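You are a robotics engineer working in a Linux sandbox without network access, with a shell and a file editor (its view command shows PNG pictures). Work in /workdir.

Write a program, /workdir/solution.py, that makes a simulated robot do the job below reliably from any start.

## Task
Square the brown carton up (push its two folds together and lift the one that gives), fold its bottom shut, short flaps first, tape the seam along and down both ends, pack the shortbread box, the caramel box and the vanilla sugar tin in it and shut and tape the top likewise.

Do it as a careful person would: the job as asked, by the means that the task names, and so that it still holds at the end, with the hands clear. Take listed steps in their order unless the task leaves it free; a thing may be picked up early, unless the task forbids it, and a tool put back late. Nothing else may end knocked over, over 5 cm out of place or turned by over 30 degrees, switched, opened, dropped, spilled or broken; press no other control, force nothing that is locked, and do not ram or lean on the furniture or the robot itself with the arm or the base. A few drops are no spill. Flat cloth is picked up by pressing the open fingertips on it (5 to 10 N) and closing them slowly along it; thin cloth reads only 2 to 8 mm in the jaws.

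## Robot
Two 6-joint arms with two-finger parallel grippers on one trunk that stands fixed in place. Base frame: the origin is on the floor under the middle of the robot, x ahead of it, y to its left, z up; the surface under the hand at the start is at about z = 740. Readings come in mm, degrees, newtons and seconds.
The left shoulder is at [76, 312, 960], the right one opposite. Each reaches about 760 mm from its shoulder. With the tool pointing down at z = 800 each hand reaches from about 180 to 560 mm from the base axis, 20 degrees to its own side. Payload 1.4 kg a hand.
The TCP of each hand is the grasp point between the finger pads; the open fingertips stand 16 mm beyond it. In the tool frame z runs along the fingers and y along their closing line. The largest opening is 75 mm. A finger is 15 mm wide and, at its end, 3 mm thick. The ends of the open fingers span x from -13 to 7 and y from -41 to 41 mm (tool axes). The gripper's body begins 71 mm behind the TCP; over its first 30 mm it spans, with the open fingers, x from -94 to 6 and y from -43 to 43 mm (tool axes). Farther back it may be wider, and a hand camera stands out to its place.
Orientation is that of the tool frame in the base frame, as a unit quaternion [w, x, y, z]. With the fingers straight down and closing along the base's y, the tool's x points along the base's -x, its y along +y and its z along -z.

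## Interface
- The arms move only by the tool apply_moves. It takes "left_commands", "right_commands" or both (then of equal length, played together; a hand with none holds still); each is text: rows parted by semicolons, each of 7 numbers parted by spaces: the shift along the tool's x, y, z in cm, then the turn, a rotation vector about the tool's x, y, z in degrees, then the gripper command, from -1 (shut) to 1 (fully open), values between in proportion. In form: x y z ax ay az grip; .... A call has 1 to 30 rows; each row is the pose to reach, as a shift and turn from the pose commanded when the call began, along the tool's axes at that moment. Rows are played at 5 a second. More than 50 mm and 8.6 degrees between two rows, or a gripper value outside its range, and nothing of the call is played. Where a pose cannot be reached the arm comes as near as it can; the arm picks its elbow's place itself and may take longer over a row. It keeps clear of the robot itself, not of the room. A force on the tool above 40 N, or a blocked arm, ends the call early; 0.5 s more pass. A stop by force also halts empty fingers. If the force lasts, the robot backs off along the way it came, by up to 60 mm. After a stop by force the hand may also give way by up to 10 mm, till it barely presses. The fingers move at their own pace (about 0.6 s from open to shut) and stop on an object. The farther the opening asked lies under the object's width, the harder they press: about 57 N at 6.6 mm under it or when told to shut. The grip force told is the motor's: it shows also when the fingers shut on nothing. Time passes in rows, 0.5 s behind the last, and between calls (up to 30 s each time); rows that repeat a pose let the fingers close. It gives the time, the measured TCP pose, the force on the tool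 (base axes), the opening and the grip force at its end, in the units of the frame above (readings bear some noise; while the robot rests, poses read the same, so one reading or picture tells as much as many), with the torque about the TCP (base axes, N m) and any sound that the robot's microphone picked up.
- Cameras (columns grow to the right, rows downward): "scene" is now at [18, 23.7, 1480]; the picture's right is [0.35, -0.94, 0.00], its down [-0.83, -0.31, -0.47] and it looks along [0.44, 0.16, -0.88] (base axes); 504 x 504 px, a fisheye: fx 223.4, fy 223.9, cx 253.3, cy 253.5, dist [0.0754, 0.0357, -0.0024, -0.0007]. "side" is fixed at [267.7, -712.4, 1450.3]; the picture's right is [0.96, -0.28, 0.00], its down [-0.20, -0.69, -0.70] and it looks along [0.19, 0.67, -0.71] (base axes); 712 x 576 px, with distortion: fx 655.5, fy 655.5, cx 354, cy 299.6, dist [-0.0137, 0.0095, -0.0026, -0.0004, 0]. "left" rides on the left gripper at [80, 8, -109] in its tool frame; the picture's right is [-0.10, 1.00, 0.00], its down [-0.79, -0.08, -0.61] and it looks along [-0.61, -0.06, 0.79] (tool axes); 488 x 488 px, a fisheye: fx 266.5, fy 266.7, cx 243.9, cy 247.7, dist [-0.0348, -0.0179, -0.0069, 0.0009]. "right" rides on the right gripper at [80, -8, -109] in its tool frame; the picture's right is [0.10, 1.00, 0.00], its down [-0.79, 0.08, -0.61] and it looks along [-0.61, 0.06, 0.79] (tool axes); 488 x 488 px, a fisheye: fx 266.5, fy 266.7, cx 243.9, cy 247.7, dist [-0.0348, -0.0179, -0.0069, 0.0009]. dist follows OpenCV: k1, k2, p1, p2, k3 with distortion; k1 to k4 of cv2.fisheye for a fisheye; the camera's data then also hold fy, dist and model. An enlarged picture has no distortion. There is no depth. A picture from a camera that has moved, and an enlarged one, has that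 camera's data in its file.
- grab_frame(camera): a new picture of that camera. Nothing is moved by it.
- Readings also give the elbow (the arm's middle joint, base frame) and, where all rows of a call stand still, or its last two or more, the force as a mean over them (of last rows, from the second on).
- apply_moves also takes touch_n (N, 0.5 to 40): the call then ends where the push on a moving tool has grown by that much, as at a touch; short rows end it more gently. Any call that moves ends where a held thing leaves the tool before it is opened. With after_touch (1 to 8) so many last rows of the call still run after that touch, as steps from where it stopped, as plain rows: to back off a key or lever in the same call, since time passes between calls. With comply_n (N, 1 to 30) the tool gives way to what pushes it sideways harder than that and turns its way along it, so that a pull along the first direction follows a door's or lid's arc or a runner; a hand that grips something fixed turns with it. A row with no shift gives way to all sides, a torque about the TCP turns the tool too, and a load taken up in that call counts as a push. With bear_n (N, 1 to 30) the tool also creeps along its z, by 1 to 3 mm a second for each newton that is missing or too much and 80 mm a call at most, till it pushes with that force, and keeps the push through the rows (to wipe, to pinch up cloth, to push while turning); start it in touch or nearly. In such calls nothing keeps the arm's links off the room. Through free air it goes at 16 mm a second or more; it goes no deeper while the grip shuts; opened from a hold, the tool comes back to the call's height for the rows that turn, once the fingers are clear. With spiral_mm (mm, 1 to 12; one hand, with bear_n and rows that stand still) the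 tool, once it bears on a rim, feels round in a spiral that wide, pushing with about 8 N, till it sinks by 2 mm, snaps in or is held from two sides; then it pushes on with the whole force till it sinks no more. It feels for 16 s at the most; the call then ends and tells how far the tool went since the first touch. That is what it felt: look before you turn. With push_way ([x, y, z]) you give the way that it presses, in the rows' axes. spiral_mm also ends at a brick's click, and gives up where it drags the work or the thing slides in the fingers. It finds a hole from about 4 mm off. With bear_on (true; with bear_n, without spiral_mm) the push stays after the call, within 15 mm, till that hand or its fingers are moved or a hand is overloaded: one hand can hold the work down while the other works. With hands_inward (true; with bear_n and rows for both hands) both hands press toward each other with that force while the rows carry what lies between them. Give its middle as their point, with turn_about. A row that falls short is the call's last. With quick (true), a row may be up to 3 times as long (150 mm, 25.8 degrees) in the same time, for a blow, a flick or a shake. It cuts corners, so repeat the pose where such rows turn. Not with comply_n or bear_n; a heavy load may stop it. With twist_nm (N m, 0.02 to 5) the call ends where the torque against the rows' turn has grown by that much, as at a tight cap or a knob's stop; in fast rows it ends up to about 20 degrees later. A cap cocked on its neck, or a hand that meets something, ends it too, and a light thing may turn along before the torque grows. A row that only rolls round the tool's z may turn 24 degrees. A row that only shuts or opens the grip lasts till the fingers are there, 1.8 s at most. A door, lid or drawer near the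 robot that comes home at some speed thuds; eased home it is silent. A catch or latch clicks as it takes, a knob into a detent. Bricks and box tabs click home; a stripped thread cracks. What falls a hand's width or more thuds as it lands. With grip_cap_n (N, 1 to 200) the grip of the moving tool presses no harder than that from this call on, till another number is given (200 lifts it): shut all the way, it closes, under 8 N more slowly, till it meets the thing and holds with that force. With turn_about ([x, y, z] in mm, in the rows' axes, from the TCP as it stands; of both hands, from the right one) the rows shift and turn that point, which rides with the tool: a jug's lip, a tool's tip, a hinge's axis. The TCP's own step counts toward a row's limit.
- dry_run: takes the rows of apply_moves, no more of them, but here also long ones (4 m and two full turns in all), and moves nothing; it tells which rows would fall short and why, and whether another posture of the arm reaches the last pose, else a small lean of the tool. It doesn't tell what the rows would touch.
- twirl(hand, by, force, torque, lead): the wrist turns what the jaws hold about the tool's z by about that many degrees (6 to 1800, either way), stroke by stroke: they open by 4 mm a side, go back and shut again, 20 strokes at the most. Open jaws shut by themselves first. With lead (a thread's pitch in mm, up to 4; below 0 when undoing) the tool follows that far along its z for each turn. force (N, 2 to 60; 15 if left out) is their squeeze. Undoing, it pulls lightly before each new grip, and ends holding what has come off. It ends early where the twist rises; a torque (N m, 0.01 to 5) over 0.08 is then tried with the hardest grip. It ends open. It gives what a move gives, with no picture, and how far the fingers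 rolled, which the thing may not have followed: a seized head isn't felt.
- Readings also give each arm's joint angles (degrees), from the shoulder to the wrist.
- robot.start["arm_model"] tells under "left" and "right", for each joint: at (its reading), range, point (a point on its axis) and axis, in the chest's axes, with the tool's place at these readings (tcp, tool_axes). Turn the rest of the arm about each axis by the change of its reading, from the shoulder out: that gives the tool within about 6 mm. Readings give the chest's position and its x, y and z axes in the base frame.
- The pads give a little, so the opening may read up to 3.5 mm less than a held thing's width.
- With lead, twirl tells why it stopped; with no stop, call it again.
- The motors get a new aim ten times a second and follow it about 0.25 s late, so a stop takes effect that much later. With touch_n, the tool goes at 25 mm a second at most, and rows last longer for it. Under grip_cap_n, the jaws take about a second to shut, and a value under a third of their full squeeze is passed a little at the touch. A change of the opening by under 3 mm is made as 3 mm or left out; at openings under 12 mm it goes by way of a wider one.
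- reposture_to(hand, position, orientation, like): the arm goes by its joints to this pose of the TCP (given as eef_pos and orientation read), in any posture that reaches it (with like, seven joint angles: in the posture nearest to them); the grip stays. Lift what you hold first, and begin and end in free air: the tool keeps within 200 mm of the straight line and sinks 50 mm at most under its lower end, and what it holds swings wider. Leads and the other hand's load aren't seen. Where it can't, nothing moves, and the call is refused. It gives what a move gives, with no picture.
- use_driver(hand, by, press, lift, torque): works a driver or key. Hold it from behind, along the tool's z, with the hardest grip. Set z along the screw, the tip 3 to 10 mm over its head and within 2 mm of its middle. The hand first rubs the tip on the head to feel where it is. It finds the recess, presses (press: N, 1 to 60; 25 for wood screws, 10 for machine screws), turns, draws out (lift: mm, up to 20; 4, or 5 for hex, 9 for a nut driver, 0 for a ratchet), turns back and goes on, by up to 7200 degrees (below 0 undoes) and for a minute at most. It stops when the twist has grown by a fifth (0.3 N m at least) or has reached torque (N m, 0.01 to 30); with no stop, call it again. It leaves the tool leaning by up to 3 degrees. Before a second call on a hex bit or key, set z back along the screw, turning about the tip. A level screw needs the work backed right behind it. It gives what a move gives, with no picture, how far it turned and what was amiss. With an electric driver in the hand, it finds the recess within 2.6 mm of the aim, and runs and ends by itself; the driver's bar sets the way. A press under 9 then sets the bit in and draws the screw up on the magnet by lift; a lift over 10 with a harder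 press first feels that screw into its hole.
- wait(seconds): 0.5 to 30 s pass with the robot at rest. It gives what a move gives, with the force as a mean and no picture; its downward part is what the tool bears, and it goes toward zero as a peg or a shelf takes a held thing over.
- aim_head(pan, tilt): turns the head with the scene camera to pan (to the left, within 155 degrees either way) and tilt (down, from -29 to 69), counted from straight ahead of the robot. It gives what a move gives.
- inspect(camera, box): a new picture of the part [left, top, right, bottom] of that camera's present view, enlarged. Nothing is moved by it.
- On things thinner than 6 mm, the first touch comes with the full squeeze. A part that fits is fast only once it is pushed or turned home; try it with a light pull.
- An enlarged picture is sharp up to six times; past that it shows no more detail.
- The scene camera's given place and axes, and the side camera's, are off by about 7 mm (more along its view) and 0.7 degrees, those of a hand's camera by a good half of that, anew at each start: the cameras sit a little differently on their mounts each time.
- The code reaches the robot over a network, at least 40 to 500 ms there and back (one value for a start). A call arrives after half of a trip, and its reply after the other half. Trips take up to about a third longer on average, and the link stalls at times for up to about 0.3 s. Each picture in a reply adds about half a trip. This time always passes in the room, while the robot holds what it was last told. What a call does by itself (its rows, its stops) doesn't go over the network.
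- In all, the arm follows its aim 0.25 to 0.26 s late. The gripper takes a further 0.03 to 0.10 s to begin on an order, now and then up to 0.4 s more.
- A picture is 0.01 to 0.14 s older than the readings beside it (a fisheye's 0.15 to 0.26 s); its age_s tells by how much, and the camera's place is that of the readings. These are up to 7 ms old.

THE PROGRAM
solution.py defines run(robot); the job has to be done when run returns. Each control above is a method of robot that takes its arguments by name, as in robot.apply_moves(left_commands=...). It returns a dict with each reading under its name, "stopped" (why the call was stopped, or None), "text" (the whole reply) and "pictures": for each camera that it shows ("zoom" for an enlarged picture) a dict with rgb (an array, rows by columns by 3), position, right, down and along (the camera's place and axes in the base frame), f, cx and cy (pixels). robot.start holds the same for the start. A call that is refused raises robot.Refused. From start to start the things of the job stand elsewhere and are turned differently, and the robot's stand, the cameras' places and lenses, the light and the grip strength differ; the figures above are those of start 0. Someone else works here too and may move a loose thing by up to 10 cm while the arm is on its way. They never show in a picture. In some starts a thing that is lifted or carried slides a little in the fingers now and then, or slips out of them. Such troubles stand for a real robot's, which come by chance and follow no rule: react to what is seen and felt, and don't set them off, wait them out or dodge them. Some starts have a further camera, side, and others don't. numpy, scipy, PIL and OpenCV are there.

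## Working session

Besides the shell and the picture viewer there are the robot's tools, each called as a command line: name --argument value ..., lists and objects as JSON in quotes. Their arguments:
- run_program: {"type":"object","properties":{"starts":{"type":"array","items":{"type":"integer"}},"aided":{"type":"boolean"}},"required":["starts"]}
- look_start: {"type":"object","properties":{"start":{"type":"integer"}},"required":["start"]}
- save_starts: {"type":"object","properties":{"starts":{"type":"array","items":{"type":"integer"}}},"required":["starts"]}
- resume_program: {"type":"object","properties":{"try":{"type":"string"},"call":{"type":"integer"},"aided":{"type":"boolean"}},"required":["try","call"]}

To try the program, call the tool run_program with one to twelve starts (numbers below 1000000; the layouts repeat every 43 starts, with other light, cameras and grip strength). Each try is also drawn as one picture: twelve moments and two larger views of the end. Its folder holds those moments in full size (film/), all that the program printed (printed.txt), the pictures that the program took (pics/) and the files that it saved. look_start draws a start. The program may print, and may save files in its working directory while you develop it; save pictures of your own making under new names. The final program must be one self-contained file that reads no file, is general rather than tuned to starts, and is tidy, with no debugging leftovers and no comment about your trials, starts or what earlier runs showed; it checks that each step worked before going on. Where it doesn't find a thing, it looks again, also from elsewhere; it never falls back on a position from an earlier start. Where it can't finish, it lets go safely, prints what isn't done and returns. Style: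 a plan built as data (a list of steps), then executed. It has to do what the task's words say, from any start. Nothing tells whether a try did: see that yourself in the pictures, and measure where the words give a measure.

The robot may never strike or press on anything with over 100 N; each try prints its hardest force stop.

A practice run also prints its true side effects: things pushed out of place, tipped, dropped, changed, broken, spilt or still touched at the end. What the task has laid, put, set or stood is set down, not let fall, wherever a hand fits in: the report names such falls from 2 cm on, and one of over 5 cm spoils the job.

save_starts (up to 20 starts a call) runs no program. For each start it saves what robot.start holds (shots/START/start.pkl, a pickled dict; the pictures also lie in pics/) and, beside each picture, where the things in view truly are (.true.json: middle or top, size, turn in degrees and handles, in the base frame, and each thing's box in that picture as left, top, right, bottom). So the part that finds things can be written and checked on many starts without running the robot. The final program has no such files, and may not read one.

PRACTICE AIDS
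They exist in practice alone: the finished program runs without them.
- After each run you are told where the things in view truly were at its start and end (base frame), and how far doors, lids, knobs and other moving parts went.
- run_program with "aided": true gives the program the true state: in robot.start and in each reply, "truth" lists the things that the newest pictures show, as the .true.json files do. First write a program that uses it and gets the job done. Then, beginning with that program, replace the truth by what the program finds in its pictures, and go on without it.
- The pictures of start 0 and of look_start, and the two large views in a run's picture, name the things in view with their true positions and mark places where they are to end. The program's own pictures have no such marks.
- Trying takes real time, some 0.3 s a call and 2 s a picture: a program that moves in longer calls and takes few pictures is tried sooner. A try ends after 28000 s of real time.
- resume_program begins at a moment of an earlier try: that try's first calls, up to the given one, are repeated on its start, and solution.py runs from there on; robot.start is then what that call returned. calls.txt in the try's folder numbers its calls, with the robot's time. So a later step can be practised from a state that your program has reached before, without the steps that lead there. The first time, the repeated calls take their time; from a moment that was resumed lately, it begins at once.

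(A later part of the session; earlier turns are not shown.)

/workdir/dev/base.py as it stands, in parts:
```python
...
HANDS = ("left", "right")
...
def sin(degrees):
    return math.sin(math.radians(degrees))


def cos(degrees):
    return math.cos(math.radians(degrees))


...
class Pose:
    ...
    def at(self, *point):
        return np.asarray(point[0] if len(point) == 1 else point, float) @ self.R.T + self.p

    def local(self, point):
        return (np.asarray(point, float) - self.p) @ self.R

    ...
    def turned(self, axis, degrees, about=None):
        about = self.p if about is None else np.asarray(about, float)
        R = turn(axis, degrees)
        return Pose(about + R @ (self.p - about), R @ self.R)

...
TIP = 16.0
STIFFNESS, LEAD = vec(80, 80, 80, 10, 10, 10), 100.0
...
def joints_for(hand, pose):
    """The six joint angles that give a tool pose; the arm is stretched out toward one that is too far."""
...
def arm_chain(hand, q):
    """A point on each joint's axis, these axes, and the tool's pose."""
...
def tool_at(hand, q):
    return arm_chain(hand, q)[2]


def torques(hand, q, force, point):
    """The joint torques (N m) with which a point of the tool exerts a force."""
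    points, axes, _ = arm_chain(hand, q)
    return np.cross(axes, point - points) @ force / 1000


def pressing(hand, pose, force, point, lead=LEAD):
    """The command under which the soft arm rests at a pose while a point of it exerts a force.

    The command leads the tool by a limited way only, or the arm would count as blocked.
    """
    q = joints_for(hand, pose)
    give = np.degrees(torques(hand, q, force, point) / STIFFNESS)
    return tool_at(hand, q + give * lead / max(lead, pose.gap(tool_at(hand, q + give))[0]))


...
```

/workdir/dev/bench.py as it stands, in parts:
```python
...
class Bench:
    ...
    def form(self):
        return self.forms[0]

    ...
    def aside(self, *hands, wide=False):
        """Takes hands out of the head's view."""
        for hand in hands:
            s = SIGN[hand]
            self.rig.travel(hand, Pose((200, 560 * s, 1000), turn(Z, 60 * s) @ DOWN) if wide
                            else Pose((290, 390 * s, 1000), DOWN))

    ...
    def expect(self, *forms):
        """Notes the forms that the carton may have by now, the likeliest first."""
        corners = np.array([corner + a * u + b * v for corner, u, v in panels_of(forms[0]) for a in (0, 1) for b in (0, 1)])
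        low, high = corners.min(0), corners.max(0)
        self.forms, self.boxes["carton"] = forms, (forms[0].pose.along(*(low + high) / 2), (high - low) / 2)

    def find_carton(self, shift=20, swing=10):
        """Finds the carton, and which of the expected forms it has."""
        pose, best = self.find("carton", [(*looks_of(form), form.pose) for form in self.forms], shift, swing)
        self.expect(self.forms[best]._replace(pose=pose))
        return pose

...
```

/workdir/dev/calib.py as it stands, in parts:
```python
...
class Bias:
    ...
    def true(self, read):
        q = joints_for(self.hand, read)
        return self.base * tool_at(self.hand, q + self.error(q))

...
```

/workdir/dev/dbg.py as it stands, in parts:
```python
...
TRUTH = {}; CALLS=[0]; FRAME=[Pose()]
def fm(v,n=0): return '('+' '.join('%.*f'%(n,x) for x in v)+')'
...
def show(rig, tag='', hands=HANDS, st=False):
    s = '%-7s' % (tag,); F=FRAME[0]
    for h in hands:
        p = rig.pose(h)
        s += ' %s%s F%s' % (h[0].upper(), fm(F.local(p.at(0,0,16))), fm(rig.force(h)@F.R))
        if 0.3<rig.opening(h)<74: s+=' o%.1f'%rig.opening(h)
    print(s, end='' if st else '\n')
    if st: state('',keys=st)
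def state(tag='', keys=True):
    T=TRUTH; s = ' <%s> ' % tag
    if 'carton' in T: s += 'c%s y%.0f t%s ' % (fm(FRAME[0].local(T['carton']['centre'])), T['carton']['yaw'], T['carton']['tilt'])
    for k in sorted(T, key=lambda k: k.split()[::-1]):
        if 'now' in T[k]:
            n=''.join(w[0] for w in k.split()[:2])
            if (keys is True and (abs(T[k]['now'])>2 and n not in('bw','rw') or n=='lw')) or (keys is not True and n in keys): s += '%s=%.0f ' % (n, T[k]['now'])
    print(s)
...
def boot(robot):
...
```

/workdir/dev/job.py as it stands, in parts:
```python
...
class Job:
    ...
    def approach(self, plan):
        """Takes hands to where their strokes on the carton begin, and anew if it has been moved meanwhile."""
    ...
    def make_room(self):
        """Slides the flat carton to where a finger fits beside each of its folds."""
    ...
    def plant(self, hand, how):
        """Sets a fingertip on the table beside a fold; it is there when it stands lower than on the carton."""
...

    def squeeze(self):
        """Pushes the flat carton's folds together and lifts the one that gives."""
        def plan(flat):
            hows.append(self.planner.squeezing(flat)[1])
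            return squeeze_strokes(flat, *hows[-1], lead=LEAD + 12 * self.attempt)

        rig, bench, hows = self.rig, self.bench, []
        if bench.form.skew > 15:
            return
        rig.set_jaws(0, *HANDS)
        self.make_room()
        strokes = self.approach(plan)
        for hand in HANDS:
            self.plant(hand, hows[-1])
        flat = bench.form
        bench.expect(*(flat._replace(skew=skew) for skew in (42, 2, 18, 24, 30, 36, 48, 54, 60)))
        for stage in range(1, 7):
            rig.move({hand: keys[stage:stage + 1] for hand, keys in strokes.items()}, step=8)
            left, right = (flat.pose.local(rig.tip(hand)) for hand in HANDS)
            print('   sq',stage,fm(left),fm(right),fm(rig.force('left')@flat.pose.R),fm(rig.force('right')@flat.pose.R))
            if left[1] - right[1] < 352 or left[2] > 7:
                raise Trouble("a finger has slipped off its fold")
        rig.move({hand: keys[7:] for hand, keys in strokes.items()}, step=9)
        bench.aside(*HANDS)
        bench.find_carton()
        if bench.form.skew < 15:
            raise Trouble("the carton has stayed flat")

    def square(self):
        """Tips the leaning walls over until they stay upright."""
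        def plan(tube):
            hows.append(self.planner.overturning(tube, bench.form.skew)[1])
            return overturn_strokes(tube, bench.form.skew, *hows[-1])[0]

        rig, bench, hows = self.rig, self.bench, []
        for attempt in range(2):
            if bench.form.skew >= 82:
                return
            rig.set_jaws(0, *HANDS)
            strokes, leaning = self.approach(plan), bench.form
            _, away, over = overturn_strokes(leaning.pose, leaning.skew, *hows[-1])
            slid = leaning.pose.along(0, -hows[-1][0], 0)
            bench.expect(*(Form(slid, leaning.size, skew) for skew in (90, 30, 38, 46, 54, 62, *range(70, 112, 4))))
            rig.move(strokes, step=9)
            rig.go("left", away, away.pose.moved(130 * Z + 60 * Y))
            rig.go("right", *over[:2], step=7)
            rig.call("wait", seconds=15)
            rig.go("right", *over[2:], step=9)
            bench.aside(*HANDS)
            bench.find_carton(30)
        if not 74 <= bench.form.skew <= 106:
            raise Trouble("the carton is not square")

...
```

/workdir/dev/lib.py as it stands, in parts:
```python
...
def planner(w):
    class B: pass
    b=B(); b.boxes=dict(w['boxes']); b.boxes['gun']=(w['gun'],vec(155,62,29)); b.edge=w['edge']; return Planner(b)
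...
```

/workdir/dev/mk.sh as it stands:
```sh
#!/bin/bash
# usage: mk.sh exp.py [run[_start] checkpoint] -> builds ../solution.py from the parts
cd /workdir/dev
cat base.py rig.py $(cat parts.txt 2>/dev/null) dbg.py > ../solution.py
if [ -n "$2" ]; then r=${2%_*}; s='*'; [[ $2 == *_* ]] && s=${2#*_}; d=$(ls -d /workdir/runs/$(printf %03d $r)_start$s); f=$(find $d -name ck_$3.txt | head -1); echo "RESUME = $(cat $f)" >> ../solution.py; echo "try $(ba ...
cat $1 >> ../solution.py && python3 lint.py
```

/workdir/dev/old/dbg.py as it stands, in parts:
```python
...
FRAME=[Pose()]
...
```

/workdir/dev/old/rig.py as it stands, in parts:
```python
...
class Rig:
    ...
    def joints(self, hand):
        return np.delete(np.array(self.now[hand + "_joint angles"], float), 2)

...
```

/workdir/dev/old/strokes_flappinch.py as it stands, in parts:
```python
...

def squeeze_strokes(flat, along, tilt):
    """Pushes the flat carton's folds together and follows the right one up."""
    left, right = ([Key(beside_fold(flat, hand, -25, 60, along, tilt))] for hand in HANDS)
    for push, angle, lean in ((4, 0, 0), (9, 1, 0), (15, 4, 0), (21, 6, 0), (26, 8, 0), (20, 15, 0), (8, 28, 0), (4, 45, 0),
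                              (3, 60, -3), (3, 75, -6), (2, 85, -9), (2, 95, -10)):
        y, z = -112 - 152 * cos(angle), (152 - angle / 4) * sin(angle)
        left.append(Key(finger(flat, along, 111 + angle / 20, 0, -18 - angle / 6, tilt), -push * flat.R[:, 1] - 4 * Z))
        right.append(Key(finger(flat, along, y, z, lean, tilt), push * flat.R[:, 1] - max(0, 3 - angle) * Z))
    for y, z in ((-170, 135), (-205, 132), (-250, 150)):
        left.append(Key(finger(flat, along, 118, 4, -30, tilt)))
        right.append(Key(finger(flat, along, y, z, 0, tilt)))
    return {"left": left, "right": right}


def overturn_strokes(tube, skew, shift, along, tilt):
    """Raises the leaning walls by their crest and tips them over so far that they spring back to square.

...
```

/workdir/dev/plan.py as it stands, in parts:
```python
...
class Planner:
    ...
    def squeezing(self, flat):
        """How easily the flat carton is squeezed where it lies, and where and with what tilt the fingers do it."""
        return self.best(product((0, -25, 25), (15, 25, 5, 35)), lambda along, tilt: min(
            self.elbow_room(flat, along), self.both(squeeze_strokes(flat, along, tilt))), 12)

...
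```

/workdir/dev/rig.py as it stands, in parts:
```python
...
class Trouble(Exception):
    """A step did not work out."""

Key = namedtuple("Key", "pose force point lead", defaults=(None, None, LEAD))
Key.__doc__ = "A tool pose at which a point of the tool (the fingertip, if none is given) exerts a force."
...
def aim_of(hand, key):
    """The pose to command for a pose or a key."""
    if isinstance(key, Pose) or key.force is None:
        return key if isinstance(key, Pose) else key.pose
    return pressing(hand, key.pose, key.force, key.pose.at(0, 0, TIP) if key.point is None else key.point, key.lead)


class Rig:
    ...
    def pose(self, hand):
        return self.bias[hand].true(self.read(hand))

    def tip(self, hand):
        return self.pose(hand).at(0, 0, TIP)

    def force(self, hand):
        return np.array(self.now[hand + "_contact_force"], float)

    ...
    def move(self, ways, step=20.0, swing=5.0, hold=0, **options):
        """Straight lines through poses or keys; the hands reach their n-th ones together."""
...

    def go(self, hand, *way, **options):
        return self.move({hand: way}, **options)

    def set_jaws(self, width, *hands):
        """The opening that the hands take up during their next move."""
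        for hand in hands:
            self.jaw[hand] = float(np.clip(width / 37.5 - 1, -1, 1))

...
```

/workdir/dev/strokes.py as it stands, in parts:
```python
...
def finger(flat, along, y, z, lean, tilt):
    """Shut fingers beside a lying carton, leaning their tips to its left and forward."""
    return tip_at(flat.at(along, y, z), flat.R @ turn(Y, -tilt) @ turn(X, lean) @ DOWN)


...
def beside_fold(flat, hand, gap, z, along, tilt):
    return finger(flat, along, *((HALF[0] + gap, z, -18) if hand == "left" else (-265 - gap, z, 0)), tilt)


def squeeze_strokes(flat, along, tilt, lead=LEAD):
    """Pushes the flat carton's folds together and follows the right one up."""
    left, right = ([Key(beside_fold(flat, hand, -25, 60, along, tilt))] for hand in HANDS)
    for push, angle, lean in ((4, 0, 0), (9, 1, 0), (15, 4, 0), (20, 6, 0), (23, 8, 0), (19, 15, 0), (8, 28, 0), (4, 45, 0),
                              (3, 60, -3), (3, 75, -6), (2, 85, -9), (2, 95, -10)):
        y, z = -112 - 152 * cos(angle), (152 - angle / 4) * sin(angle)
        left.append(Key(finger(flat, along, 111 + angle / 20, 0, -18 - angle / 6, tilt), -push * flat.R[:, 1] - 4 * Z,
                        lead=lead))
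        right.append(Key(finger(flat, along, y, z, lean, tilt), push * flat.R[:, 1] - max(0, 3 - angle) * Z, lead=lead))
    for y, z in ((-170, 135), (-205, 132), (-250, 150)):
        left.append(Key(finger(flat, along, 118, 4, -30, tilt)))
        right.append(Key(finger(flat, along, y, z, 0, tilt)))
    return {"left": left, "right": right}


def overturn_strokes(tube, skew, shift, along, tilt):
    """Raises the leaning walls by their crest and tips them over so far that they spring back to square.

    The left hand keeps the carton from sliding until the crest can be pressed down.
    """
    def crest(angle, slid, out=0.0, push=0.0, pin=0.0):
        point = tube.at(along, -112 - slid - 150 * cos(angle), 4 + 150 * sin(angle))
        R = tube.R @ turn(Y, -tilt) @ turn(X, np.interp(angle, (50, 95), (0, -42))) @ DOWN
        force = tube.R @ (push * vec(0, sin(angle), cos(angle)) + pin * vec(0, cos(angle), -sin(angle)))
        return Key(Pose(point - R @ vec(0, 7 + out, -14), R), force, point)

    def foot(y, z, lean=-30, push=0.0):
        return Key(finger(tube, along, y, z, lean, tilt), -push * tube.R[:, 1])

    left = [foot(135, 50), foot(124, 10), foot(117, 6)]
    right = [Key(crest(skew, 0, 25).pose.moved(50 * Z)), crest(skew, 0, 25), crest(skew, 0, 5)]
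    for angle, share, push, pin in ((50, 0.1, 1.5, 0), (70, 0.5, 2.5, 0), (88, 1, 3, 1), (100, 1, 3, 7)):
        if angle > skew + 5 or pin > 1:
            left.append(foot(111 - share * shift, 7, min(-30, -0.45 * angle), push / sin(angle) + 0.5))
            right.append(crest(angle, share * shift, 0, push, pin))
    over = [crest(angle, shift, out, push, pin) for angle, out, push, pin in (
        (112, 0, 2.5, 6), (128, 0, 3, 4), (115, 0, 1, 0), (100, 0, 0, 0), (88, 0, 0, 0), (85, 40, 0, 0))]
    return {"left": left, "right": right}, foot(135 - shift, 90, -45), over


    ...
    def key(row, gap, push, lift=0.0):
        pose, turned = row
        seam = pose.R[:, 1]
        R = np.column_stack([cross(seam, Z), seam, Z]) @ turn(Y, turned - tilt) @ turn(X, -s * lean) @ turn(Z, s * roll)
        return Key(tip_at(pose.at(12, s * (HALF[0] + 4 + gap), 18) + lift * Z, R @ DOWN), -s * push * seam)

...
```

resume_program --try "093_start2" --call 111 --aided true

```text
start 2: the program ran to its end; ended at 309 s after 31 calls; force stops 0; side effects: parcel board a is still touched; picture: runs/097_start2/film.png
truly, at the start (base frame, mm): brown carton middle [352.0, -149.0, 742.0], turned -92.0 degrees; shortbread box middle [535.0, 68.0, 769.0], turned 85.0 degrees; brown carton inside top [307.0, -147.0, 818.0], turned -92.0 degrees; caramel box middle [430.0, 73.0, 766.0], turned 90.0 degrees; vanilla sugar tin middle [325.0, 89.0, 768.0], turned 94.0 degrees; brown carton left bottom flap middle [268.0, -110.0, 748.0], turned to 0.0 degrees (shut 90.0, open 0.0); brown carton front bottom flap middle [263.0, -145.0, 742.0], turned to 0.0 degrees (shut 90.0, open 0.0); brown carton left wall middle [353.0, -114.0, 748.0], turned to 2.0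 degrees (shut 90.0, open 0.0); brown carton back bottom flap middle [257.0, -295.0, 751.0], turned to 0.0 degrees (shut 90.0, open 0.0); brown carton back wall middle [345.0, -299.0, 751.0], turned to 178.0 degrees (shut 90.0, open 0.0); brown carton left top flap middle [438.0, -117.0, 748.0], turned to 0.0 degrees (shut 90.0, open 0.0); brown carton front top flap middle [441.0, -153.0, 742.0], turned to 0.0 degrees (shut 90.0, open 0.0); brown carton back top flap middle [434.0, -302.0, 751.0], turned to 0.0 degrees (shut 90.0, open 0.0); sweets board middle [430.0, 73.0, 744.0], turned 90.0 degrees; red tape gun middle [343.0, -512.0, 778.0], turned 4.0 degrees
truly, at the end (base frame, mm): brown carton middle [391.0, -173.0, 742.0], turned -93.0 degrees; shortbread box middle [552.0, 85.0, 769.0], turned 85.0 degrees; brown carton inside top [346.0, -171.0, 818.0], turned -93.0 degrees; caramel box middle [447.0, 91.0, 766.0], turned 89.0 degrees; vanilla sugar tin middle [342.0, 107.0, 768.0], turned 94.0 degrees; red tape gun middle [350.0, -561.0, 778.0], turned -3.0 degrees; tape board middle [354.0, -530.0, 744.0], turned -90.0 degrees; sweets board middle [447.0, 91.0, 744.0], turned 89.0 degrees; brown carton right wall middle [381.0, -358.0, 744.0], turned to 2.0 degrees (shut 90.0, open 0.0); brown carton left bottom flap middle [308.0, -133.0, 748.0], turned to 0.0 degrees (shut 90.0, open 0.0); brown carton left wall middle [392.0, -138.0, 748.0], turned to 2.0 degrees (shut 90.0, open 0.0); brown carton right bottom flap middle [297.0, -353.0, 744.0], turned to 0.1 degrees (shut 90.0, open 0.0); brown carton back wall middle [383.0, -323.0, 751.0], turned to 178.0 degrees (shut 90.0, open 0.0); brown carton front bottom flap middle [302.0, -168.0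, 742.0], turned to 0.1 degrees (shut 90.0, open 0.0); brown carton back top flap middle [472.0, -327.0, 751.0], turned to 0.0 degrees (shut 90.0, open 0.0); brown carton back bottom flap middle [294.0, -318.0, 751.0], turned to 0.1 degrees (shut 90.0, open 0.0)
truly, parts that move: brown carton left bottom flap turns from 90 (shut) to 0 (open) degrees: 0 at the start, 0 to 0 on the way, 0 at the end; brown carton front bottom flap turns from 90 (shut) to 0 (open) degrees: 0 at the start, 0 to 0.1 on the way, 0.1 at the end; brown carton left wall turns from 90 (shut) to 0 (open) degrees: 2 at the start, 2 to 2 on the way, 2 at the end; brown carton back bottom flap turns from 90 (shut) to 0 (open) degrees: 0 at the start, 0 to 0.1 on the way, 0.1 at the end; brown carton back wall turns from 90 (shut) to 0 (open) degrees: 178 at the start, 178 to 178 on the way, 178 at the end; brown carton left top flap turns from 90 (shut) to 0 (open) degrees: 0 at the start, 0 to 0 on the way, 0 at the end; brown carton front top flap turns from 90 (shut) to 0 (open) degrees: 0 at the start, 0 to 0.1 on the way, 0.1 at the end; brown carton back top flap turns from 90 (shut) to 0 (open) degrees: 0 at the start, 0 to 0 on the way, 0 at the end
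h, approached as far as the arm can: row 1 (row 1: the arm would meet the robot's body; short by 5.0 mm and 
p18 gap (114 23) (111 26)         L(-33 110 3) F(-2 14 8) R(-31 -260 -0) F(-2 -11 6) <> c(4 1 3) y-91 t1 lw=2 
   ! 125 right hand out of reach, approached as far as the arm can: row 1 (row 1: the arm would meet the robot's body; short by 6.0 mm and 
p20 gap (129 26) (122 29)         L(-34 110 3) F(-4 16 8) R(-31 -260 -0) F(-2 -10 4) <> c(4 1 3) y-91 t1 lw=2 
   ! 126 right hand out of reach, approached as far as the arm can: row 1 (row 1: the arm would meet the robot's body; short by 6.0 mm and 
p22 gap (143 29) (132 32)         L(-34 109 3) F(-3 17 6) R(-31 -260 -0) F(-2 -11 7) <> c(4 1 3) y-91 t1 lw=2 
   ! 127 right hand out of reach, approached as far as the arm can: row 1 (row 1: the arm would meet the robot's body; short by 5.0 mm and 
p24 gap (158 32) (142 34)         L(-34 109 3) F(-4 19 9) R(-31 -260 -0) F(-1 -11 6) <> c(4 1 3) y-91 t1 lw=2 
   ! 128 right hand out of reach, approached as far as the arm can: row 1 (row 1: the arm would meet the robot's body; short by 5.0 mm and 
p26 gap (173 35) (152 37)         L(-34 109 3) F(-4 19 9) R(-31 -260 -0) F(-1 -12 5) <> c(4 1 3) y-91 t1 lw=2 
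   ! 129 right hand out of reach, approached as far as the arm can: row 1 (row 1: the arm would meet the robot's body; short by 5.0 mm and 
p28 gap (188 38) (162 40)         L(-34 109 3) F(-4 19 11) R(-31 -260 -0) F(-1 -12 4) <> c(4 1 3) y-91 t1 lw=2 
   ! 130 right hand out of reach, approached as far as the arm can: row 1 (row 1: the arm would meet the robot's body; short by 5.0 mm and 
p30 gap (194 40) (172 42)         L(-34 108 4) F(-3 20 6) R(-31 -260 -0) F(-1 -11 4) <> c(4 1 3) y-91 t1 lw=2 
p18 gap (95 18) (100 26)         L(-29 94 6) F(-1 1 1) R(-30 -259 12) F(1 -0 0) <> c(-8 -17 3) y-88 t1 lw=2 
p20 gap (109 21) (107 28)         L(-29 93 6) F(-1 3 2) R(-30 -256 11) F(-2 -0 4) <> c(-7 -18 3) y-89 t1 lw=2 
p22 gap (122 24) (112 29)         L(-30 91 6) F(-2 6 0) R(-30 -249 11) F(1 -2 3) <> c(-6 -18 3) y-89 t1 lw=2 
p24 gap (131 26) (111 29)         L(-29 86 9) F(0 7 3) R(-32 -238 10) F(-1 -1 3) <> c(-2 -24 5) y-90 t1 lw=2 
p26 gap (140 27) (116 30)         L(-28 81 12) F(-1 7 0) R(-32 -233 9) F(0 -2 3) <> c(-1 -28 6) y-91 t2 lw=2 
p28 gap (153 30) (121 31)         L(-29 78 12) F(-2 11 2) R(-32 -228 9) F(1 -3 5) <> c(-2 -30 6) y-90 t2 lw=2 
p30 gap (104 20) (121 31)         L(-29 20 49) F(-1 -1 0) R(-33 -216 10) F(-0 -2 4) <> c(0 -31 6) y-91 t2 lw=2
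```

```bash
cd /workdir/dev; cut -c1-150 ../runs/097_start2/printed.txt | head -14
```

```text
p18 gap (105 22) (98 23)         L(-35 104 3) F(0 16 5) R(-39 -262 -1) F(-4 -18 10) <> c(5 -4 2) y-94 t0 lw=2 
p20 gap (118 24) (108 26)         L(-35 103 3) F(-1 18 4) R(-39 -261 -1) F(-4 -20 12) <> c(5 -4 2) y-94 t0 lw=2 
p22 gap (132 27) (116 28)         L(-35 103 3) F(0 21 7) R(-40 -260 -1) F(-3 -24 9) <> c(5 -4 2) y-94 t0 lw=2 
p24 gap (146 30) (125 30)         L(-36 102 4) F(-0 22 4) R(-41 -260 -2) F(-5 -24 12) <> c(5 -4 2) y-94 t0 lw=2 
   !stop 119 stopped in row 2 (left hand): the arm was blocked (hand on something o
        L(-34 109 1) F(-0 2 1) R(-38 -275 -0) F(-1 -3 5) <> c(5 -5 2) y-93 t0 lw=2 
   ! 119 right hand out of reach, approached as far as the arm can: row 2 (row 2: the arm would meet the robot's body; short by 7.0 mm and 
26 a move was stopped: stopped in row 2 (left hand): the arm was blocked (hand on something outside); the commanded pose is now the measured one
   ! 122 right hand out of reach, approached as far as the arm can: row 6 (row 6: the arm would meet the robot's body; short by 5.0 mm and 
   ! 123 right hand out of reach, approached as far as the arm can: row 1 (row 1: the arm would meet the robot's body; short by 6.0 mm and 
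   ! 124 right hand out of reach, approached as far as the arm can: row 1 (row 1: the arm would meet the robot's body; short by 5.0 mm and 
p18 gap (114 23) (111 26)         L(-33 110 3) F(-2 14 8) R(-31 -260 -0) F(-2 -11 6) <> c(4 1 3) y-91 t1 lw=2 
   ! 125 right hand out of reach, approached as far as the arm can: row 1 (row 1: the arm would meet the robot's body; short by 6.0 mm and 
p20 gap (129 26) (122 29)         L(-34 110 3) F(-4 16 8) R(-31 -260 -0) F(-2 -10 4) <> c(4 1 3) y-91 t1 lw=2 
```

```bash
cd /workdir/dev; python3 - <<'EOF'
import re
s=open('strokes.py').read()
old=s[s.index('def squeeze_strokes'):s.index('def overturn_strokes')]
new='''def squeeze_strokes(flat, along, tilt):
    """Pushes the flat carton's folds together and follows the right one up."""
    left, right = ([Key(beside_fold(flat, hand, -25, 60, along, tilt))] for hand in HANDS)
    for push, angle, lean in ((4, 0, 0), (9, 1, 0), (15, 4, 0), (15, 10, 0), (8, 30, 0), (4, 45, 0),
                              (3, 60, -3), (3, 75, -6), (2, 85, -9), (2, 95, -10)):
        y, z = -112 - 152 * cos(angle), (152 - angle / 4) * sin(angle)
        left.append(Key(finger(flat, along, 111 + angle / 20, 0, -18 - angle / 6, tilt),
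                        -push * flat.R[:, 1] - 4 * (angle != 10) * Z))
        right.append(Key(finger(flat, along, y, z, lean, tilt), push * flat.R[:, 1] - max(0, 2 - angle) * Z))
    for y, z in ((-170, 135), (-205, 132), (-250, 150)):
        left.append(Key(finger(flat, along, 118, 4, -30, tilt)))
        right.append(Key(finger(flat, along, y, z, 0, tilt)))
    return {"left": left, "right": right}


'''
open('strokes.py','w').write(s.replace(old,new))

s=open('rig.py').read()
s=s.replace('''Key = namedtuple("Key", "pose force point lead", defaults=(None, None, LEAD))''','''Key = namedtuple("Key", "pose force point", defaults=(None, None))''')
s=s.replace(''', key.lead)''',''')''')
s=s.replace('''    def go(self, hand, *way, **options):''','''    def press_together(self, keys, force):
        """Goes to a key with each hand, while the robot itself keeps up a push between them.

        How far it has shifted the motors' aims for that shows in the load on the joints.
        """
        self.move({hand: [key] for hand, key in keys.items()}, step=8, hold=10, hands_inward=True, bear_n=force)
        for hand in HANDS:
            read = self.read(hand)
            q = joints_for(hand, read)
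            load = torques(hand, q, self.force(hand), read.p) + arm_chain(hand, q)[1] @ self.now[hand + "_wrist_torque"]
            self.told[hand] = tool_at(hand, q - np.degrees(load / STIFFNESS))
            self.sent[hand], self.adrift[hand] = self.bias[hand].true(self.told[hand]), True

    def go(self, hand, *way, **options):''')
open('rig.py','w').write(s)

s=open('base.py').read()
s=s.replace("def pressing(hand, pose, force, point, lead=LEAD):","def pressing(hand, pose, force, point):")
s=s.replace("give * lead / max(lead,","give * LEAD / max(LEAD,")
open('base.py','w').write(s)

s=open('job.py').read()
old=s[s.index('    def squeeze(self):'):s.index('    def square(self):')]
new='''    def squeeze(self):
        """Pushes the flat carton's folds together and lifts the one that gives."""
        def plan(flat):
            hows.append(self.planner.squeezing(flat)[1])
            return squeeze_strokes(flat, *hows[-1])

        def span():
            left, right = (flat.pose.local(rig.tip(hand)) for hand in HANDS)
            print('   sq',fm(left),fm(right),fm(rig.force('left')@flat.pose.R),fm(rig.force('right')@flat.pose.R),'%.0f'%np.linalg.norm(left-right),end=''); state('',('lw',))
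            if left[1] - right[1] < 335 or left[2] > 8:
                raise Trouble("a finger has slipped off its fold")
            return np.linalg.norm(left - right)

        rig, bench, hows = self.rig, self.bench, []
        if bench.form.skew > 15:
            return
        rig.set_jaws(0, *HANDS)
        self.make_room()
        strokes = self.approach(plan)
        for hand in HANDS:
            self.plant(hand, hows[-1])
        flat, stages = bench.form, [dict(zip(strokes, keys)) for keys in zip(*strokes.values())]
        bench.expect(*(flat._replace(skew=skew) for skew in (42, 2, 18, 24, 30, 36, 48, 54, 60)))
        spans = []
        for keys in stages[1:4]:
            rig.move({hand: [key] for hand, key in keys.items()}, step=8)
            spans.append(span())
        for push in (24, 27, 30):
            rig.press_together(stages[4], push)
            span()
            rig.press_together(stages[5], 8)
            if span() < spans[1] - 7:
                break
        else:
            rig.move({hand: keys[3:0:-1] for hand, keys in strokes.items()}, step=8)
            raise Trouble("the carton's folds do not give")
        rig.move({hand: keys[6:] for hand, keys in strokes.items()}, step=9)
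        bench.aside(*HANDS)
        bench.find_carton()
        if bench.form.skew < 15:
            raise Trouble("the carton has stayed flat")

'''
open('job.py','w').write(s.replace(old,new))
EOF
grep -n "lead" *.py | grep -v "^x_\|^e.py" | head; echo 'def run(robot): drive(robot,2,4)' > e.py; ./mk.sh e.py 92_2 2
```

```text
base.py:180:    The command leads the tool by a limited way only, or the arm would count as blocked.
try 092_start2 call 84
built
```

resume_program --try "092_start2" --call 84 --aided true

```text
start 2: the program ran to its end; ended at 578 s after 124 calls; force stops 0; side effects: none; picture: runs/098_start2/film.png
truly, at the start (base frame, mm): brown carton middle [352.0, -149.0, 742.0], turned -92.0 degrees; shortbread box middle [535.0, 68.0, 769.0], turned 85.0 degrees; brown carton inside top [307.0, -147.0, 818.0], turned -92.0 degrees; caramel box middle [430.0, 73.0, 766.0], turned 90.0 degrees; vanilla sugar tin middle [325.0, 89.0, 768.0], turned 94.0 degrees; brown carton left bottom flap middle [268.0, -110.0, 748.0], turned to 0.0 degrees (shut 90.0, open 0.0); brown carton front bottom flap middle [263.0, -145.0, 742.0], turned to 0.0 degrees (shut 90.0, open 0.0); brown carton left wall middle [353.0, -114.0, 748.0], turned to 2.0 degrees (shut 90.0, open 0.0); brown carton back bottom flap middle [257.0, -295.0, 751.0], turned to 0.0 degrees (shut 90.0, open 0.0); brown carton back wall middle [345.0, -299.0, 751.0], turned to 178.0 degrees (shut 90.0, open 0.0); brown carton left top flap middle [438.0, -117.0, 748.0], turned to 0.0 degrees (shut 90.0, open 0.0); brown carton front top flap middle [441.0, -153.0, 742.0], turned to 0.0 degrees (shut 90.0, open 0.0); brown carton back top flap middle [434.0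, -302.0, 751.0], turned to 0.0 degrees (shut 90.0, open 0.0); sweets board middle [430.0, 73.0, 744.0], turned 90.0 degrees; red tape gun middle [343.0, -512.0, 778.0], turned 4.0 degrees
truly, at the end (base frame, mm): brown carton middle [385.0, -191.0, 742.0], turned -91.0 degrees; shortbread box middle [537.0, 75.0, 769.0], turned 85.0 degrees; brown carton inside top [340.0, -190.0, 818.0], turned -91.0 degrees; caramel box middle [432.0, 81.0, 766.0], turned 89.0 degrees; vanilla sugar tin middle [327.0, 97.0, 768.0], turned 93.0 degrees; brown carton right bottom flap middle [299.0, -303.0, 818.0], turned to 0.1 degrees (shut 90.0, open 0.0); brown carton back bottom flap middle [296.0, -193.0, 895.0], turned to 0.0 degrees (shut 90.0, open 0.0); brown carton right wall middle [384.0, -304.0, 819.0], turned to 88.6 degrees (shut 90.0, open 0.0); brown carton back wall middle [385.0, -194.0, 895.0], turned to 91.4 degrees (shut 90.0, open 0.0); red tape gun middle [343.0, -512.0, 778.0], turned 4.0 degrees; brown carton right top flap middle [469.0, -305.0, 818.0], turned to 0.1 degrees (shut 90.0, open 0.0); brown carton back top flap middle [474.0, -195.0, 895.0], turned to 0.0 degrees (shut 90.0, open 0.0); tape board middle [355.0, -514.0, 744.0], turned -91.0 degrees; brown carton front bottom flap middle [296.0, -190.0, 742.0], turned to 0.2 degrees (shut 90.0, open 0.0); brown carton left bottom flap middle [301.0, -80.0, 819.0], turned to 0.0 degrees (shut 90.0, open 0.0); brown carton left wall middle [386.0, -81.0, 819.0], turned to 88.6 degrees (shut 90.0, open 0.0)
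truly, parts that move: brown carton left bottom flap turns from 90 (shut) to 0 (open) degrees: 0 at the start, 0 to 0 on the way, 0 at the end; brown carton front bottom flap turns from 90 (shut) to 0 (open) degrees: 0 at the start, 0 to 0.2 on the way, 0.2 at the end; brown carton left wall turns from 90 (shut) to 0 (open) degrees: 2 at the start, 2 to 132.3 on the way, 88.6 at the end; brown carton back bottom flap turns from 90 (shut) to 0 (open) degrees: 0 at the start, 0 to 0 on the way, 0 at the end; brown carton back wall turns from 90 (shut) to 0 (open) degrees: 178 at the start, 47.7 to 178 on the way, 91.4 at the end; brown carton left top flap turns from 90 (shut) to 0 (open) degrees: 0 at the start, 0 to 0 on the way, -0 at the end; brown carton front top flap turns from 90 (shut) to 0 (open) degrees: 0 at the start, 0 to 0.2 on the way, 0.2 at the end; brown carton back top flap turns from 90 (shut) to 0 (open) degrees: 0 at the start, 0 to 0 on the way, 0 at the end
0.3 0.2)
  see carton (389 -141 -3) sc 0.68 sk2 lying err (-2.1 -0.3 0.2)
  see carton (380 -137 2) sc 0.65 sk2 lying err (-2.5 -1.0 0.8)
  see carton (380 -138 2) sc 0.67 sk2 lying err (-2.5 -1.6 0.8)
   plant left 8 739.1 732.3
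   plant right 8 738.9 730.9
   sq (-8 110 1) (-11 -265 0) (-2 5 0) (-4 -5 12) 375 <> c(386 -140 742) y-90 t0 lw=2 
   sq (-9 108 2) (-9 -264 0) (-0 8 5) (-1 -9 1) 372 <> c(387 -140 742) y-90 t0 lw=2 
   sq (-9 106 3) (-3 -261 7) (-2 15 1) (-1 -15 -1) 367 <> c(388 -139 744) y-89 t1 lw=2 
   sq (-9 105 2) (23 -258 41) (-5 22 13) (1 -22 2) 366 <> c(396 -137 754) y-85 t6 lw=2 
   sq (-8 113 1) (6 -252 75) (-1 8 4) (-0 -10 3) 372 <> c(390 -134 764) y-88 t12 lw=2 
   sq (8 110 2) (34 -252 47) (-3 25 14) (1 -26 2) 365 <> c(400 -132 755) y-83 t7 lw=2 
   sq (-1 122 1) (-1 -245 70) (1 7 2) (1 -9 1) 373 <> c(384 -126 762) y-88 t11 lw=2 
   sq (14 114 1) (33 -247 48) (-3 28 16) (0 -29 2) 365 <> c(397 -127 755) y-83 t7 lw=2 
   sq (-5 124 2) (-4 -243 67) (0 8 3) (-0 -7 0) 373 <> c(380 -123 761) y-88 t10 lw=2 
TROUBLE the carton's folds do not give @ ['squeeze']
 <> c(379 -125 742) y-89 t0 lw=2 
  see carton (377 -126 2) sc 0.66 sk2 lying err (-2.7 -0.6 0.8)
== 2 push the carton's folds together [1] call 150 t 370 cpu 37
  see carton (377 -126 2) sc 0.68 sk2 lying err (-2.7 -1.2 0.8)
  see carton (378 -131 2) sc 0.65 sk2 lying err (-3.1 -0.3 0.1)
  see carton (378 -131 2) sc 0.67 sk2 lying err (-3.1 -0.3 0.1)
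  see carton (378 -131 2) sc 0.65 sk2 lying err (-2.5 -0.0 0.2)
  see carton (378 -132 2) sc 0.68 sk2 lying err (-3.1 -0.6 0.3)
  see carton (378 -131 2) sc 0.65 sk2 lying err (-3.1 -0.4 0.3)
  see carton (378 -132 2) sc 0.66 sk2 lying err (-3.1 -1.0 0.3)
   plant left 8 745.9 739.1
   plant right 8 746.9 739.4
   sq (-30 111 1) (-29 -264 0) (-2 5 4) (1 -6 -1) 375 <> c(382 -133 742) y-89 t0 lw=2 
   sq (-30 109 2) (-30 -263 0) (-0 8 5) (-1 -8 0) 372 <> c(382 -133 742) y-89 t0 lw=2 
   sq (-31 107 3) (-28 -261 10) (-0 15 5) (-1 -15 0) 368 <> c(383 -133 745) y-88 t2 lw=2 
   sq (-32 106 3) (-7 -254 37) (-2 21 10) (0 -22 3) 362 <> c(389 -131 742) y-85 t0 lw=16 
   sq (-30 111 2) (-26 -243 73) (-1 8 3) (-0 -9 2) 361 <> c(382 -133 742) y-89 t0 lw=31 
  see carton (383 -129 1) sc 0.53 sk36 lying err (-0.7 -1.2 0.1)
== 3 square the carton up [0] call 197 t 525 cpu 72
  plan overturning ('5', (65, -25, 15))
  see carton (383 -129 1) sc 0.52 sk36 lying err (-1.3 -0.6 0.4)
  see carton (384 -189 -1) sc 0.49 sk90 lying err (-1.3 1.6 -0.2)
FINISHED
```

```bash
cd /workdir/dev; cat > x_sq.py <<'EOF'
def corner(job, how, ll, rl, zr, pushes, lift=9):
    rig=job.rig; flat=job.bench.carton; FRAME[0]=flat
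    R=lambda y,z,f=0,d=0: Key(finger(flat, how[0], y, z, rl, how[1]), f*flat.R[:,1]-d*Z)
    L=lambda f: Key(finger(flat, how[0], 111, 0, ll, how[1]), -f*flat.R[:,1]-4*Z)
    rig.move({'right':[R(-272,0,0,2)],'left':[Key(finger(flat, how[0], 115, 0, ll, how[1]),-3*Z)]},step=5,hold=1); z0=rig.tip('right')[2]; show(rig,'table',st=('lw',))
    z=zr
    for i in range(4):
        rig.go('right',R(-270,z),step=4,hold=1); e=z0+zr-rig.tip('right')[2]; print(' z err %.1f'%e,end='')
        if abs(e)<0.7: break
        z+=e
    print()
    for k,push in enumerate(pushes):
        rig.move({'left':[L(push)],'right':[R(-265,z+(lift if k>1 else 0),push)]},step=8)
        print('p%d'%push,end=' '); show(rig,'',st=('lw',))
        if TRUTH['left wall']['now']>4: return True
EOF
cat x_sq.py > e.py; cat >> e.py <<'EOF'
def run(robot):
    job=boot(robot)
    for ll,rl,zr in ((-24,22,6.5),(-24,22,4),(-24,22,0),(-24,0,0),(-18,22,6.5),(-30,22,6.5)):
        print('##',ll,rl,zr)
        corner(job,(-25,20),ll,rl,zr,[3,6,8,10,12,14,16,18,20])
        rig=job.rig; flat=job.bench.carton
        rig.move({'left':[finger(flat, -25, 112, 0, ll, 20)],'right':[finger(flat, -25, -266, 5, rl, 20)]},step=8)
EOF
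./mk.sh e.py 93 planted
```

```text
try 093_start2 call 111
built
```

resume_program --try "093_start2" --call 111 --aided true

```text
start 2: the program ran to its end; ended at 372 s after 81 calls; force stops 0; side effects: parcel back is still touched; picture: runs/099_start2/film.png
truly, at the start (base frame, mm): brown carton middle [352.0, -149.0, 742.0], turned -92.0 degrees; shortbread box middle [535.0, 68.0, 769.0], turned 85.0 degrees; brown carton inside top [307.0, -147.0, 818.0], turned -92.0 degrees; caramel box middle [430.0, 73.0, 766.0], turned 90.0 degrees; vanilla sugar tin middle [325.0, 89.0, 768.0], turned 94.0 degrees; brown carton left bottom flap middle [268.0, -110.0, 748.0], turned to 0.0 degrees (shut 90.0, open 0.0); brown carton front bottom flap middle [263.0, -145.0, 742.0], turned to 0.0 degrees (shut 90.0, open 0.0); brown carton left wall middle [353.0, -114.0, 748.0], turned to 2.0 degrees (shut 90.0, open 0.0); brown carton back bottom flap middle [257.0, -295.0, 751.0], turned to 0.0 degrees (shut 90.0, open 0.0); brown carton back wall middle [345.0, -299.0, 751.0], turned to 178.0 degrees (shut 90.0, open 0.0); brown carton left top flap middle [438.0, -117.0, 748.0], turned to 0.0 degrees (shut 90.0, open 0.0); brown carton front top flap middle [441.0, -153.0, 742.0], turned to 0.0 degrees (shut 90.0, open 0.0); brown carton back top flap middle [434.0, -302.0, 751.0], turned to 0.0 degrees (shut 90.0, open 0.0); sweets board middle [430.0, 73.0, 744.0], turned 90.0 degrees; red tape gun middle [343.0, -512.0, 778.0], turned 4.0 degrees
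truly, at the end (base frame, mm): brown carton middle [392.0, -172.0, 746.0], turned -88.0 degrees; shortbread box middle [535.0, 68.0, 769.0], turned 85.0 degrees; brown carton inside top [348.0, -176.0, 822.0], turned -88.0 degrees; caramel box middle [430.0, 73.0, 766.0], turned 90.0 degrees; vanilla sugar tin middle [325.0, 89.0, 768.0], turned 94.0 degrees; brown carton right bottom flap middle [313.0, -359.0, 742.0], turned to 0.1 degrees (shut 90.0, open 0.0); brown carton back bottom flap middle [308.0, -324.0, 750.0], turned to -0.1 degrees (shut 90.0, open 0.0); brown carton back wall middle [397.0, -322.0, 749.0], turned to 178.0 degrees (shut 90.0, open 0.0); brown carton left wall middle [391.0, -137.0, 753.0], turned to 2.0 degrees (shut 90.0, open 0.0); red tape gun middle [344.0, -524.0, 778.0], turned 4.0 degrees; sweets board middle [430.0, 73.0, 744.0], turned 90.0 degrees; brown carton left bottom flap middle [306.0, -139.0, 753.0], turned to 0.0 degrees (shut 90.0, open 0.0); tape board middle [355.0, -528.0, 744.0], turned -90.0 degrees; brown carton left top flap middle [476.0, -134.0, 753.0], turned to 0.0 degrees (shut 90.0, open 0.0); brown carton back top flap middle [486.0, -319.0, 749.0], turned to 0.0 degrees (shut 90.0, open 0.0); brown carton front bottom flap middle [303.0, -174.0, 746.0], turned to 0.1 degrees (shut 90.0, open 0.0)
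truly, parts that move: brown carton left bottom flap turns from 90 (shut) to 0 (open) degrees: 0 at the start, 0 to 0 on the way, 0 at the end; brown carton front bottom flap turns from 90 (shut) to 0 (open) degrees: 0 at the start, 0 to 0.1 on the way, 0.1 at the end; brown carton left wall turns from 90 (shut) to 0 (open) degrees: 2 at the start, 2 to 2 on the way, 2 at the end; brown carton back bottom flap turns from 90 (shut) to 0 (open) degrees: 0 at the start, -0.1 to 0.4 on the way, -0.1 at the end; brown carton back wall turns from 90 (shut) to 0 (open) degrees: 178 at the start, 178 to 178 on the way, 178 at the end; brown carton left top flap turns from 90 (shut) to 0 (open) degrees: 0 at the start, 0 to 0 on the way, 0 at the end; brown carton front top flap turns from 90 (shut) to 0 (open) degrees: 0 at the start, 0 to 0.1 on the way, 0 at the end; brown carton back top flap turns from 90 (shut) to 0 (open) degrees: 0 at the start, 0 to 0 on the way, 0 at the end
c(6 -22 6) y-89 t2 lw=2 
p8         L(-33 88 6) F(-0 2 -1) R(-32 -231 9) F(0 -1 3) <> c(7 -22 6) y-90 t2 lw=2 
p10         L(-34 87 6) F(-0 5 0) R(-32 -222 9) F(0 -1 2) <> c(7 -23 6) y-90 t2 lw=2 
p12         L(-35 84 8) F(-1 5 -0) R(-36 -210 10) F(-0 -2 2) <> c(8 -26 6) y-90 t2 lw=2 
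p14         L(-36 81 9) F(-1 6 -0) R(-39 -204 10) F(1 -1 2) <> c(7 -28 6) y-90 t2 lw=2 
p16         L(-34 37 39) F(0 -0 -1) R(-48 -189 10) F(-1 -1 2) <> c(13 -28 6) y-94 t2 lw=2 
p18         L(-30 25 51) F(2 -1 0) R(-55 -177 10) F(-0 -0 1) <> c(16 -23 6) y-97 t2 lw=2 
p20         L(-30 24 53) F(-1 0 0) R(-58 -170 11) F(0 -1 1) <> c(17 -21 5) y-98 t2 lw=2 
## -18 22 6.5
table   L(-27 114 -0) F(-1 1 5) R(-30 -261 7) F(-2 1 6) <> c(3 -32 6) y-89 t2 lw=2 
 z err 6.0 z err 3.3 z err 0.2
p3         L(-31 106 0) F(-1 3 3) R(-31 -250 16) F(1 -1 -0) <> c(3 -32 2) y-89 t0 lw=2 
p6         L(-31 87 5) F(-0 1 1) R(-38 -234 21) F(-0 -1 -1) <> c(3 -32 2) y-89 t0 lw=2 
p8         L(-29 74 12) F(0 -1 -0) R(-45 -220 31) F(0 -0 -1) <> c(3 -32 2) y-89 t0 lw=2 
p10         L(-29 61 18) F(-1 2 0) R(-47 -212 34) F(0 0 1) <> c(3 -32 2) y-89 t0 lw=2 
p12         L(-29 49 25) F(1 0 -1) R(-52 -202 38) F(2 -0 -0) <> c(3 -32 2) y-89 t0 lw=2 
p14         L(-29 36 35) F(-1 -0 0) R(-56 -193 42) F(-0 -0 0) <> c(3 -32 2) y-89 t0 lw=2 
p16         L(-27 25 45) F(-1 1 -0) R(-61 -182 47) F(-1 -0 1) <> c(3 -32 2) y-89 t0 lw=2 
p18         L(-27 23 47) F(0 0 -0) R(-65 -173 50) F(-0 -0 -1) <> c(3 -32 2) y-89 t0 lw=2 
p20         L(-25 22 48) F(-1 0 -1) R(-65 -172 50) F(-0 -2 -1) <> c(3 -32 2) y-89 t0 lw=2 
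## -30 22 6.5
table   L(-26 114 -0) F(1 -1 2) R(-27 -260 8) F(-3 2 7) <> c(3 -32 6) y-88 t2 lw=2 
 z err 5.9 z err 2.1 z err 0.0
p3         L(-29 109 1) F(1 0 1) R(-32 -250 15) F(0 0 -1) <> c(2 -32 2) y-88 t0 lw=2 
p6         L(-32 94 6) F(-0 0 1) R(-37 -233 19) F(1 -1 0) <> c(2 -32 2) y-88 t0 lw=2 
p8         L(-32 85 11) F(-1 1 1) R(-43 -222 29) F(-1 -1 0) <> c(2 -32 2) y-88 t0 lw=2 
p10         L(-32 74 17) F(-1 -0 -0) R(-48 -211 33) F(-1 -0 -0) <> c(2 -32 2) y-88 t0 lw=2 
p12         L(-32 65 24) F(1 0 -0) R(-52 -202 37) F(0 -1 -1) <> c(2 -32 2) y-88 t0 lw=2 
p14         L(-33 55 31) F(0 0 -1) R(-56 -192 41) F(0 0 0) <> c(2 -32 2) y-88 t0 lw=2 
p16         L(-33 45 41) F(-0 -0 0) R(-60 -181 45) F(1 -0 -0) <> c(2 -32 2) y-88 t0 lw=2 
p18         L(-34 35 49) F(1 -0 -1) R(-65 -173 49) F(0 1 0) <> c(2 -32 2) y-88 t0 lw=2 
p20         L(-33 28 57) F(-1 1 -0) R(-66 -172 49) F(1 -1 -0) <> c(2 -32 2) y-88 t0 lw=2
```

```bash
cd /workdir/dev; cut -c1-150 ../runs/099_start2/printed.txt | awk '/^##|z err|table|stop|reach/{print;next} {l=$0} /lw=([3-9]|[1-9][0-9])/||/^p(6|12|20) /{print}'
```

```text
## -24 22 6.5
table   L(-35 124 -0) F(-3 3 7) R(-35 -269 -0) F(-1 1 2) <> c(5 0 2) y-94 t0 lw=2 
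 z err 2.2 z err 0.9 z err -0.3
p6         L(-33 114 1) F(-3 8 6) R(-28 -257 11) F(-0 -4 1) <> c(7 2 2) y-94 t0 lw=2 
p12         L(-29 55 29) F(-1 0 0) R(-53 -201 31) F(0 -1 0) <> c(7 -13 2) y-91 t0 lw=2 
p20         L(-27 24 53) F(1 -0 1) R(-67 -172 43) F(0 -2 -1) <> c(7 -13 2) y-91 t0 lw=2 
## -24 22 4
table   L(-26 112 -0) F(-0 -0 3) R(-28 -260 7) F(-0 2 5) <> c(4 -15 6) y-90 t2 lw=2 
 z err 3.3 z err 3.1 z err 1.0 z err 1.0
p6         L(-32 92 5) F(-1 1 2) R(-37 -234 17) F(1 -1 -1) <> c(4 -18 2) y-89 t0 lw=2 
p12         L(-32 58 23) F(0 -0 0) R(-52 -202 34) F(-1 -1 -1) <> c(4 -22 2) y-89 t0 lw=2 
p20         L(-29 25 52) F(-0 0 -1) R(-66 -173 48) F(0 -0 -1) <> c(4 -22 2) y-89 t0 lw=2 
## -24 22 0
table   L(-26 114 -0) F(-1 -1 2) R(-29 -261 7) F(-1 1 7) <> c(3 -21 6) y-89 t2 lw=2 
 z err -0.4
p6         L(-32 95 3) F(-2 3 -0) R(-32 -234 9) F(2 -2 2) <> c(6 -17 6) y-89 t2 lw=2 
p12         L(-31 57 25) F(-0 -1 -1) R(-53 -200 22) F(-1 0 1) <> c(7 -23 2) y-90 t0 lw=2 
p20         L(-29 25 53) F(0 -0 -1) R(-68 -173 34) F(2 -1 -0) <> c(7 -23 2) y-90 t0 lw=2 
## -24 0 0
table   L(-28 113 -0) F(-1 -0 4) R(-33 -254 7) F(-2 2 14) <> c(6 -22 6) y-89 t2 lw=2 
 z err -0.1
p6         L(-33 90 5) F(1 1 0) R(-33 -250 7) F(-5 -3 11) <> c(6 -22 6) y-89 t2 lw=2 
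p12         L(-35 84 8) F(-1 5 -0) R(-36 -210 10) F(-0 -2 2) <> c(8 -26 6) y-90 t2 lw=2 
p20         L(-30 24 53) F(-1 0 0) R(-58 -170 11) F(0 -1 1) <> c(17 -21 5) y-98 t2 lw=2 
## -18 22 6.5
table   L(-27 114 -0) F(-1 1 5) R(-30 -261 7) F(-2 1 6) <> c(3 -32 6) y-89 t2 lw=2 
 z err 6.0 z err 3.3 z err 0.2
p6         L(-31 87 5) F(-0 1 1) R(-38 -234 21) F(-0 -1 -1) <> c(3 -32 2) y-89 t0 lw=2 
p12         L(-29 49 25) F(1 0 -1) R(-52 -202 38) F(2 -0 -0) <> c(3 -32 2) y-89 t0 lw=2 
p20         L(-25 22 48) F(-1 0 -1) R(-65 -172 50) F(-0 -2 -1) <> c(3 -32 2) y-89 t0 lw=2 
## -30 22 6.5
table   L(-26 114 -0) F(1 -1 2) R(-27 -260 8) F(-3 2 7) <> c(3 -32 6) y-88 t2 lw=2 
 z err 5.9 z err 2.1 z err 0.0
p6         L(-32 94 6) F(-0 0 1) R(-37 -233 19) F(1 -1 0) <> c(2 -32 2) y-88 t0 lw=2 
p12         L(-32 65 24) F(1 0 -0) R(-52 -202 37) F(0 -1 -1) <> c(2 -32 2) y-88 t0 lw=2 
p20         L(-33 28 57) F(-1 1 -0) R(-66 -172 49) F(1 -1 -0) <> c(2 -32 2) y-88 t0 lw=2 
```

```bash
cd /workdir/dev; cat > x_sq.py <<'EOF'
def ramp(job, how, ll, yaw, rl, zr, pushes):
    rig=job.rig; flat=job.bench.carton; FRAME[0]=flat; print('##',how,ll,yaw,rl,zr)
    def LP(y): 
        p=finger(flat, how[0], y, 0, ll, how[1]); return p.turned(Z,yaw,p.at(0,0,TIP))
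    for push,z in pushes:
        L=Key(LP(112), -push*flat.R[:,1]-4*Z)
        R=Key(finger(flat, how[0], -264, z*zr, rl, how[1]), push*flat.R[:,1]-(2 if z==0 else 0)*Z)
        rig.move({'left':[L],'right':[R]},step=8)
        if push in(9,20) or TRUTH['left wall']['now']>3: print('p%d'%push,end=' '); show(rig,'',st=('lw',))
        if TRUTH['left wall']['now']>3: break
    rig.move({'left':[Key(LP(113),-3*Z)],'right':[Key(finger(flat, how[0], -266, 0, rl, how[1]),-2*Z)]},step=8,hold=3)
    show(rig,'rest',st=('lw',))
EOF
cat x_sq.py > e.py; cat >> e.py <<'EOF'
def run(robot):
    global LEAD
    LEAD=135
    job=boot(robot)
    P=[(4,0),(9,0.2),(10,1),(12,1),(14,1),(16,1),(18,1),(20,1),(22,1)]
    for a in (((-25,20),-30,12,0,7),((-25,20),-30,-12,0,7),((-25,20),-22,12,0,7),((-25,10),-30,12,0,7),((-25,20),-30,12,-8,7),((-25,20),-30,20,6,7),((-25,20),-18,0,0,7)):
        ramp(job,*a,P)
EOF
./mk.sh e.py 93 planted
```

```text
try 093_start2 call 111
built
```

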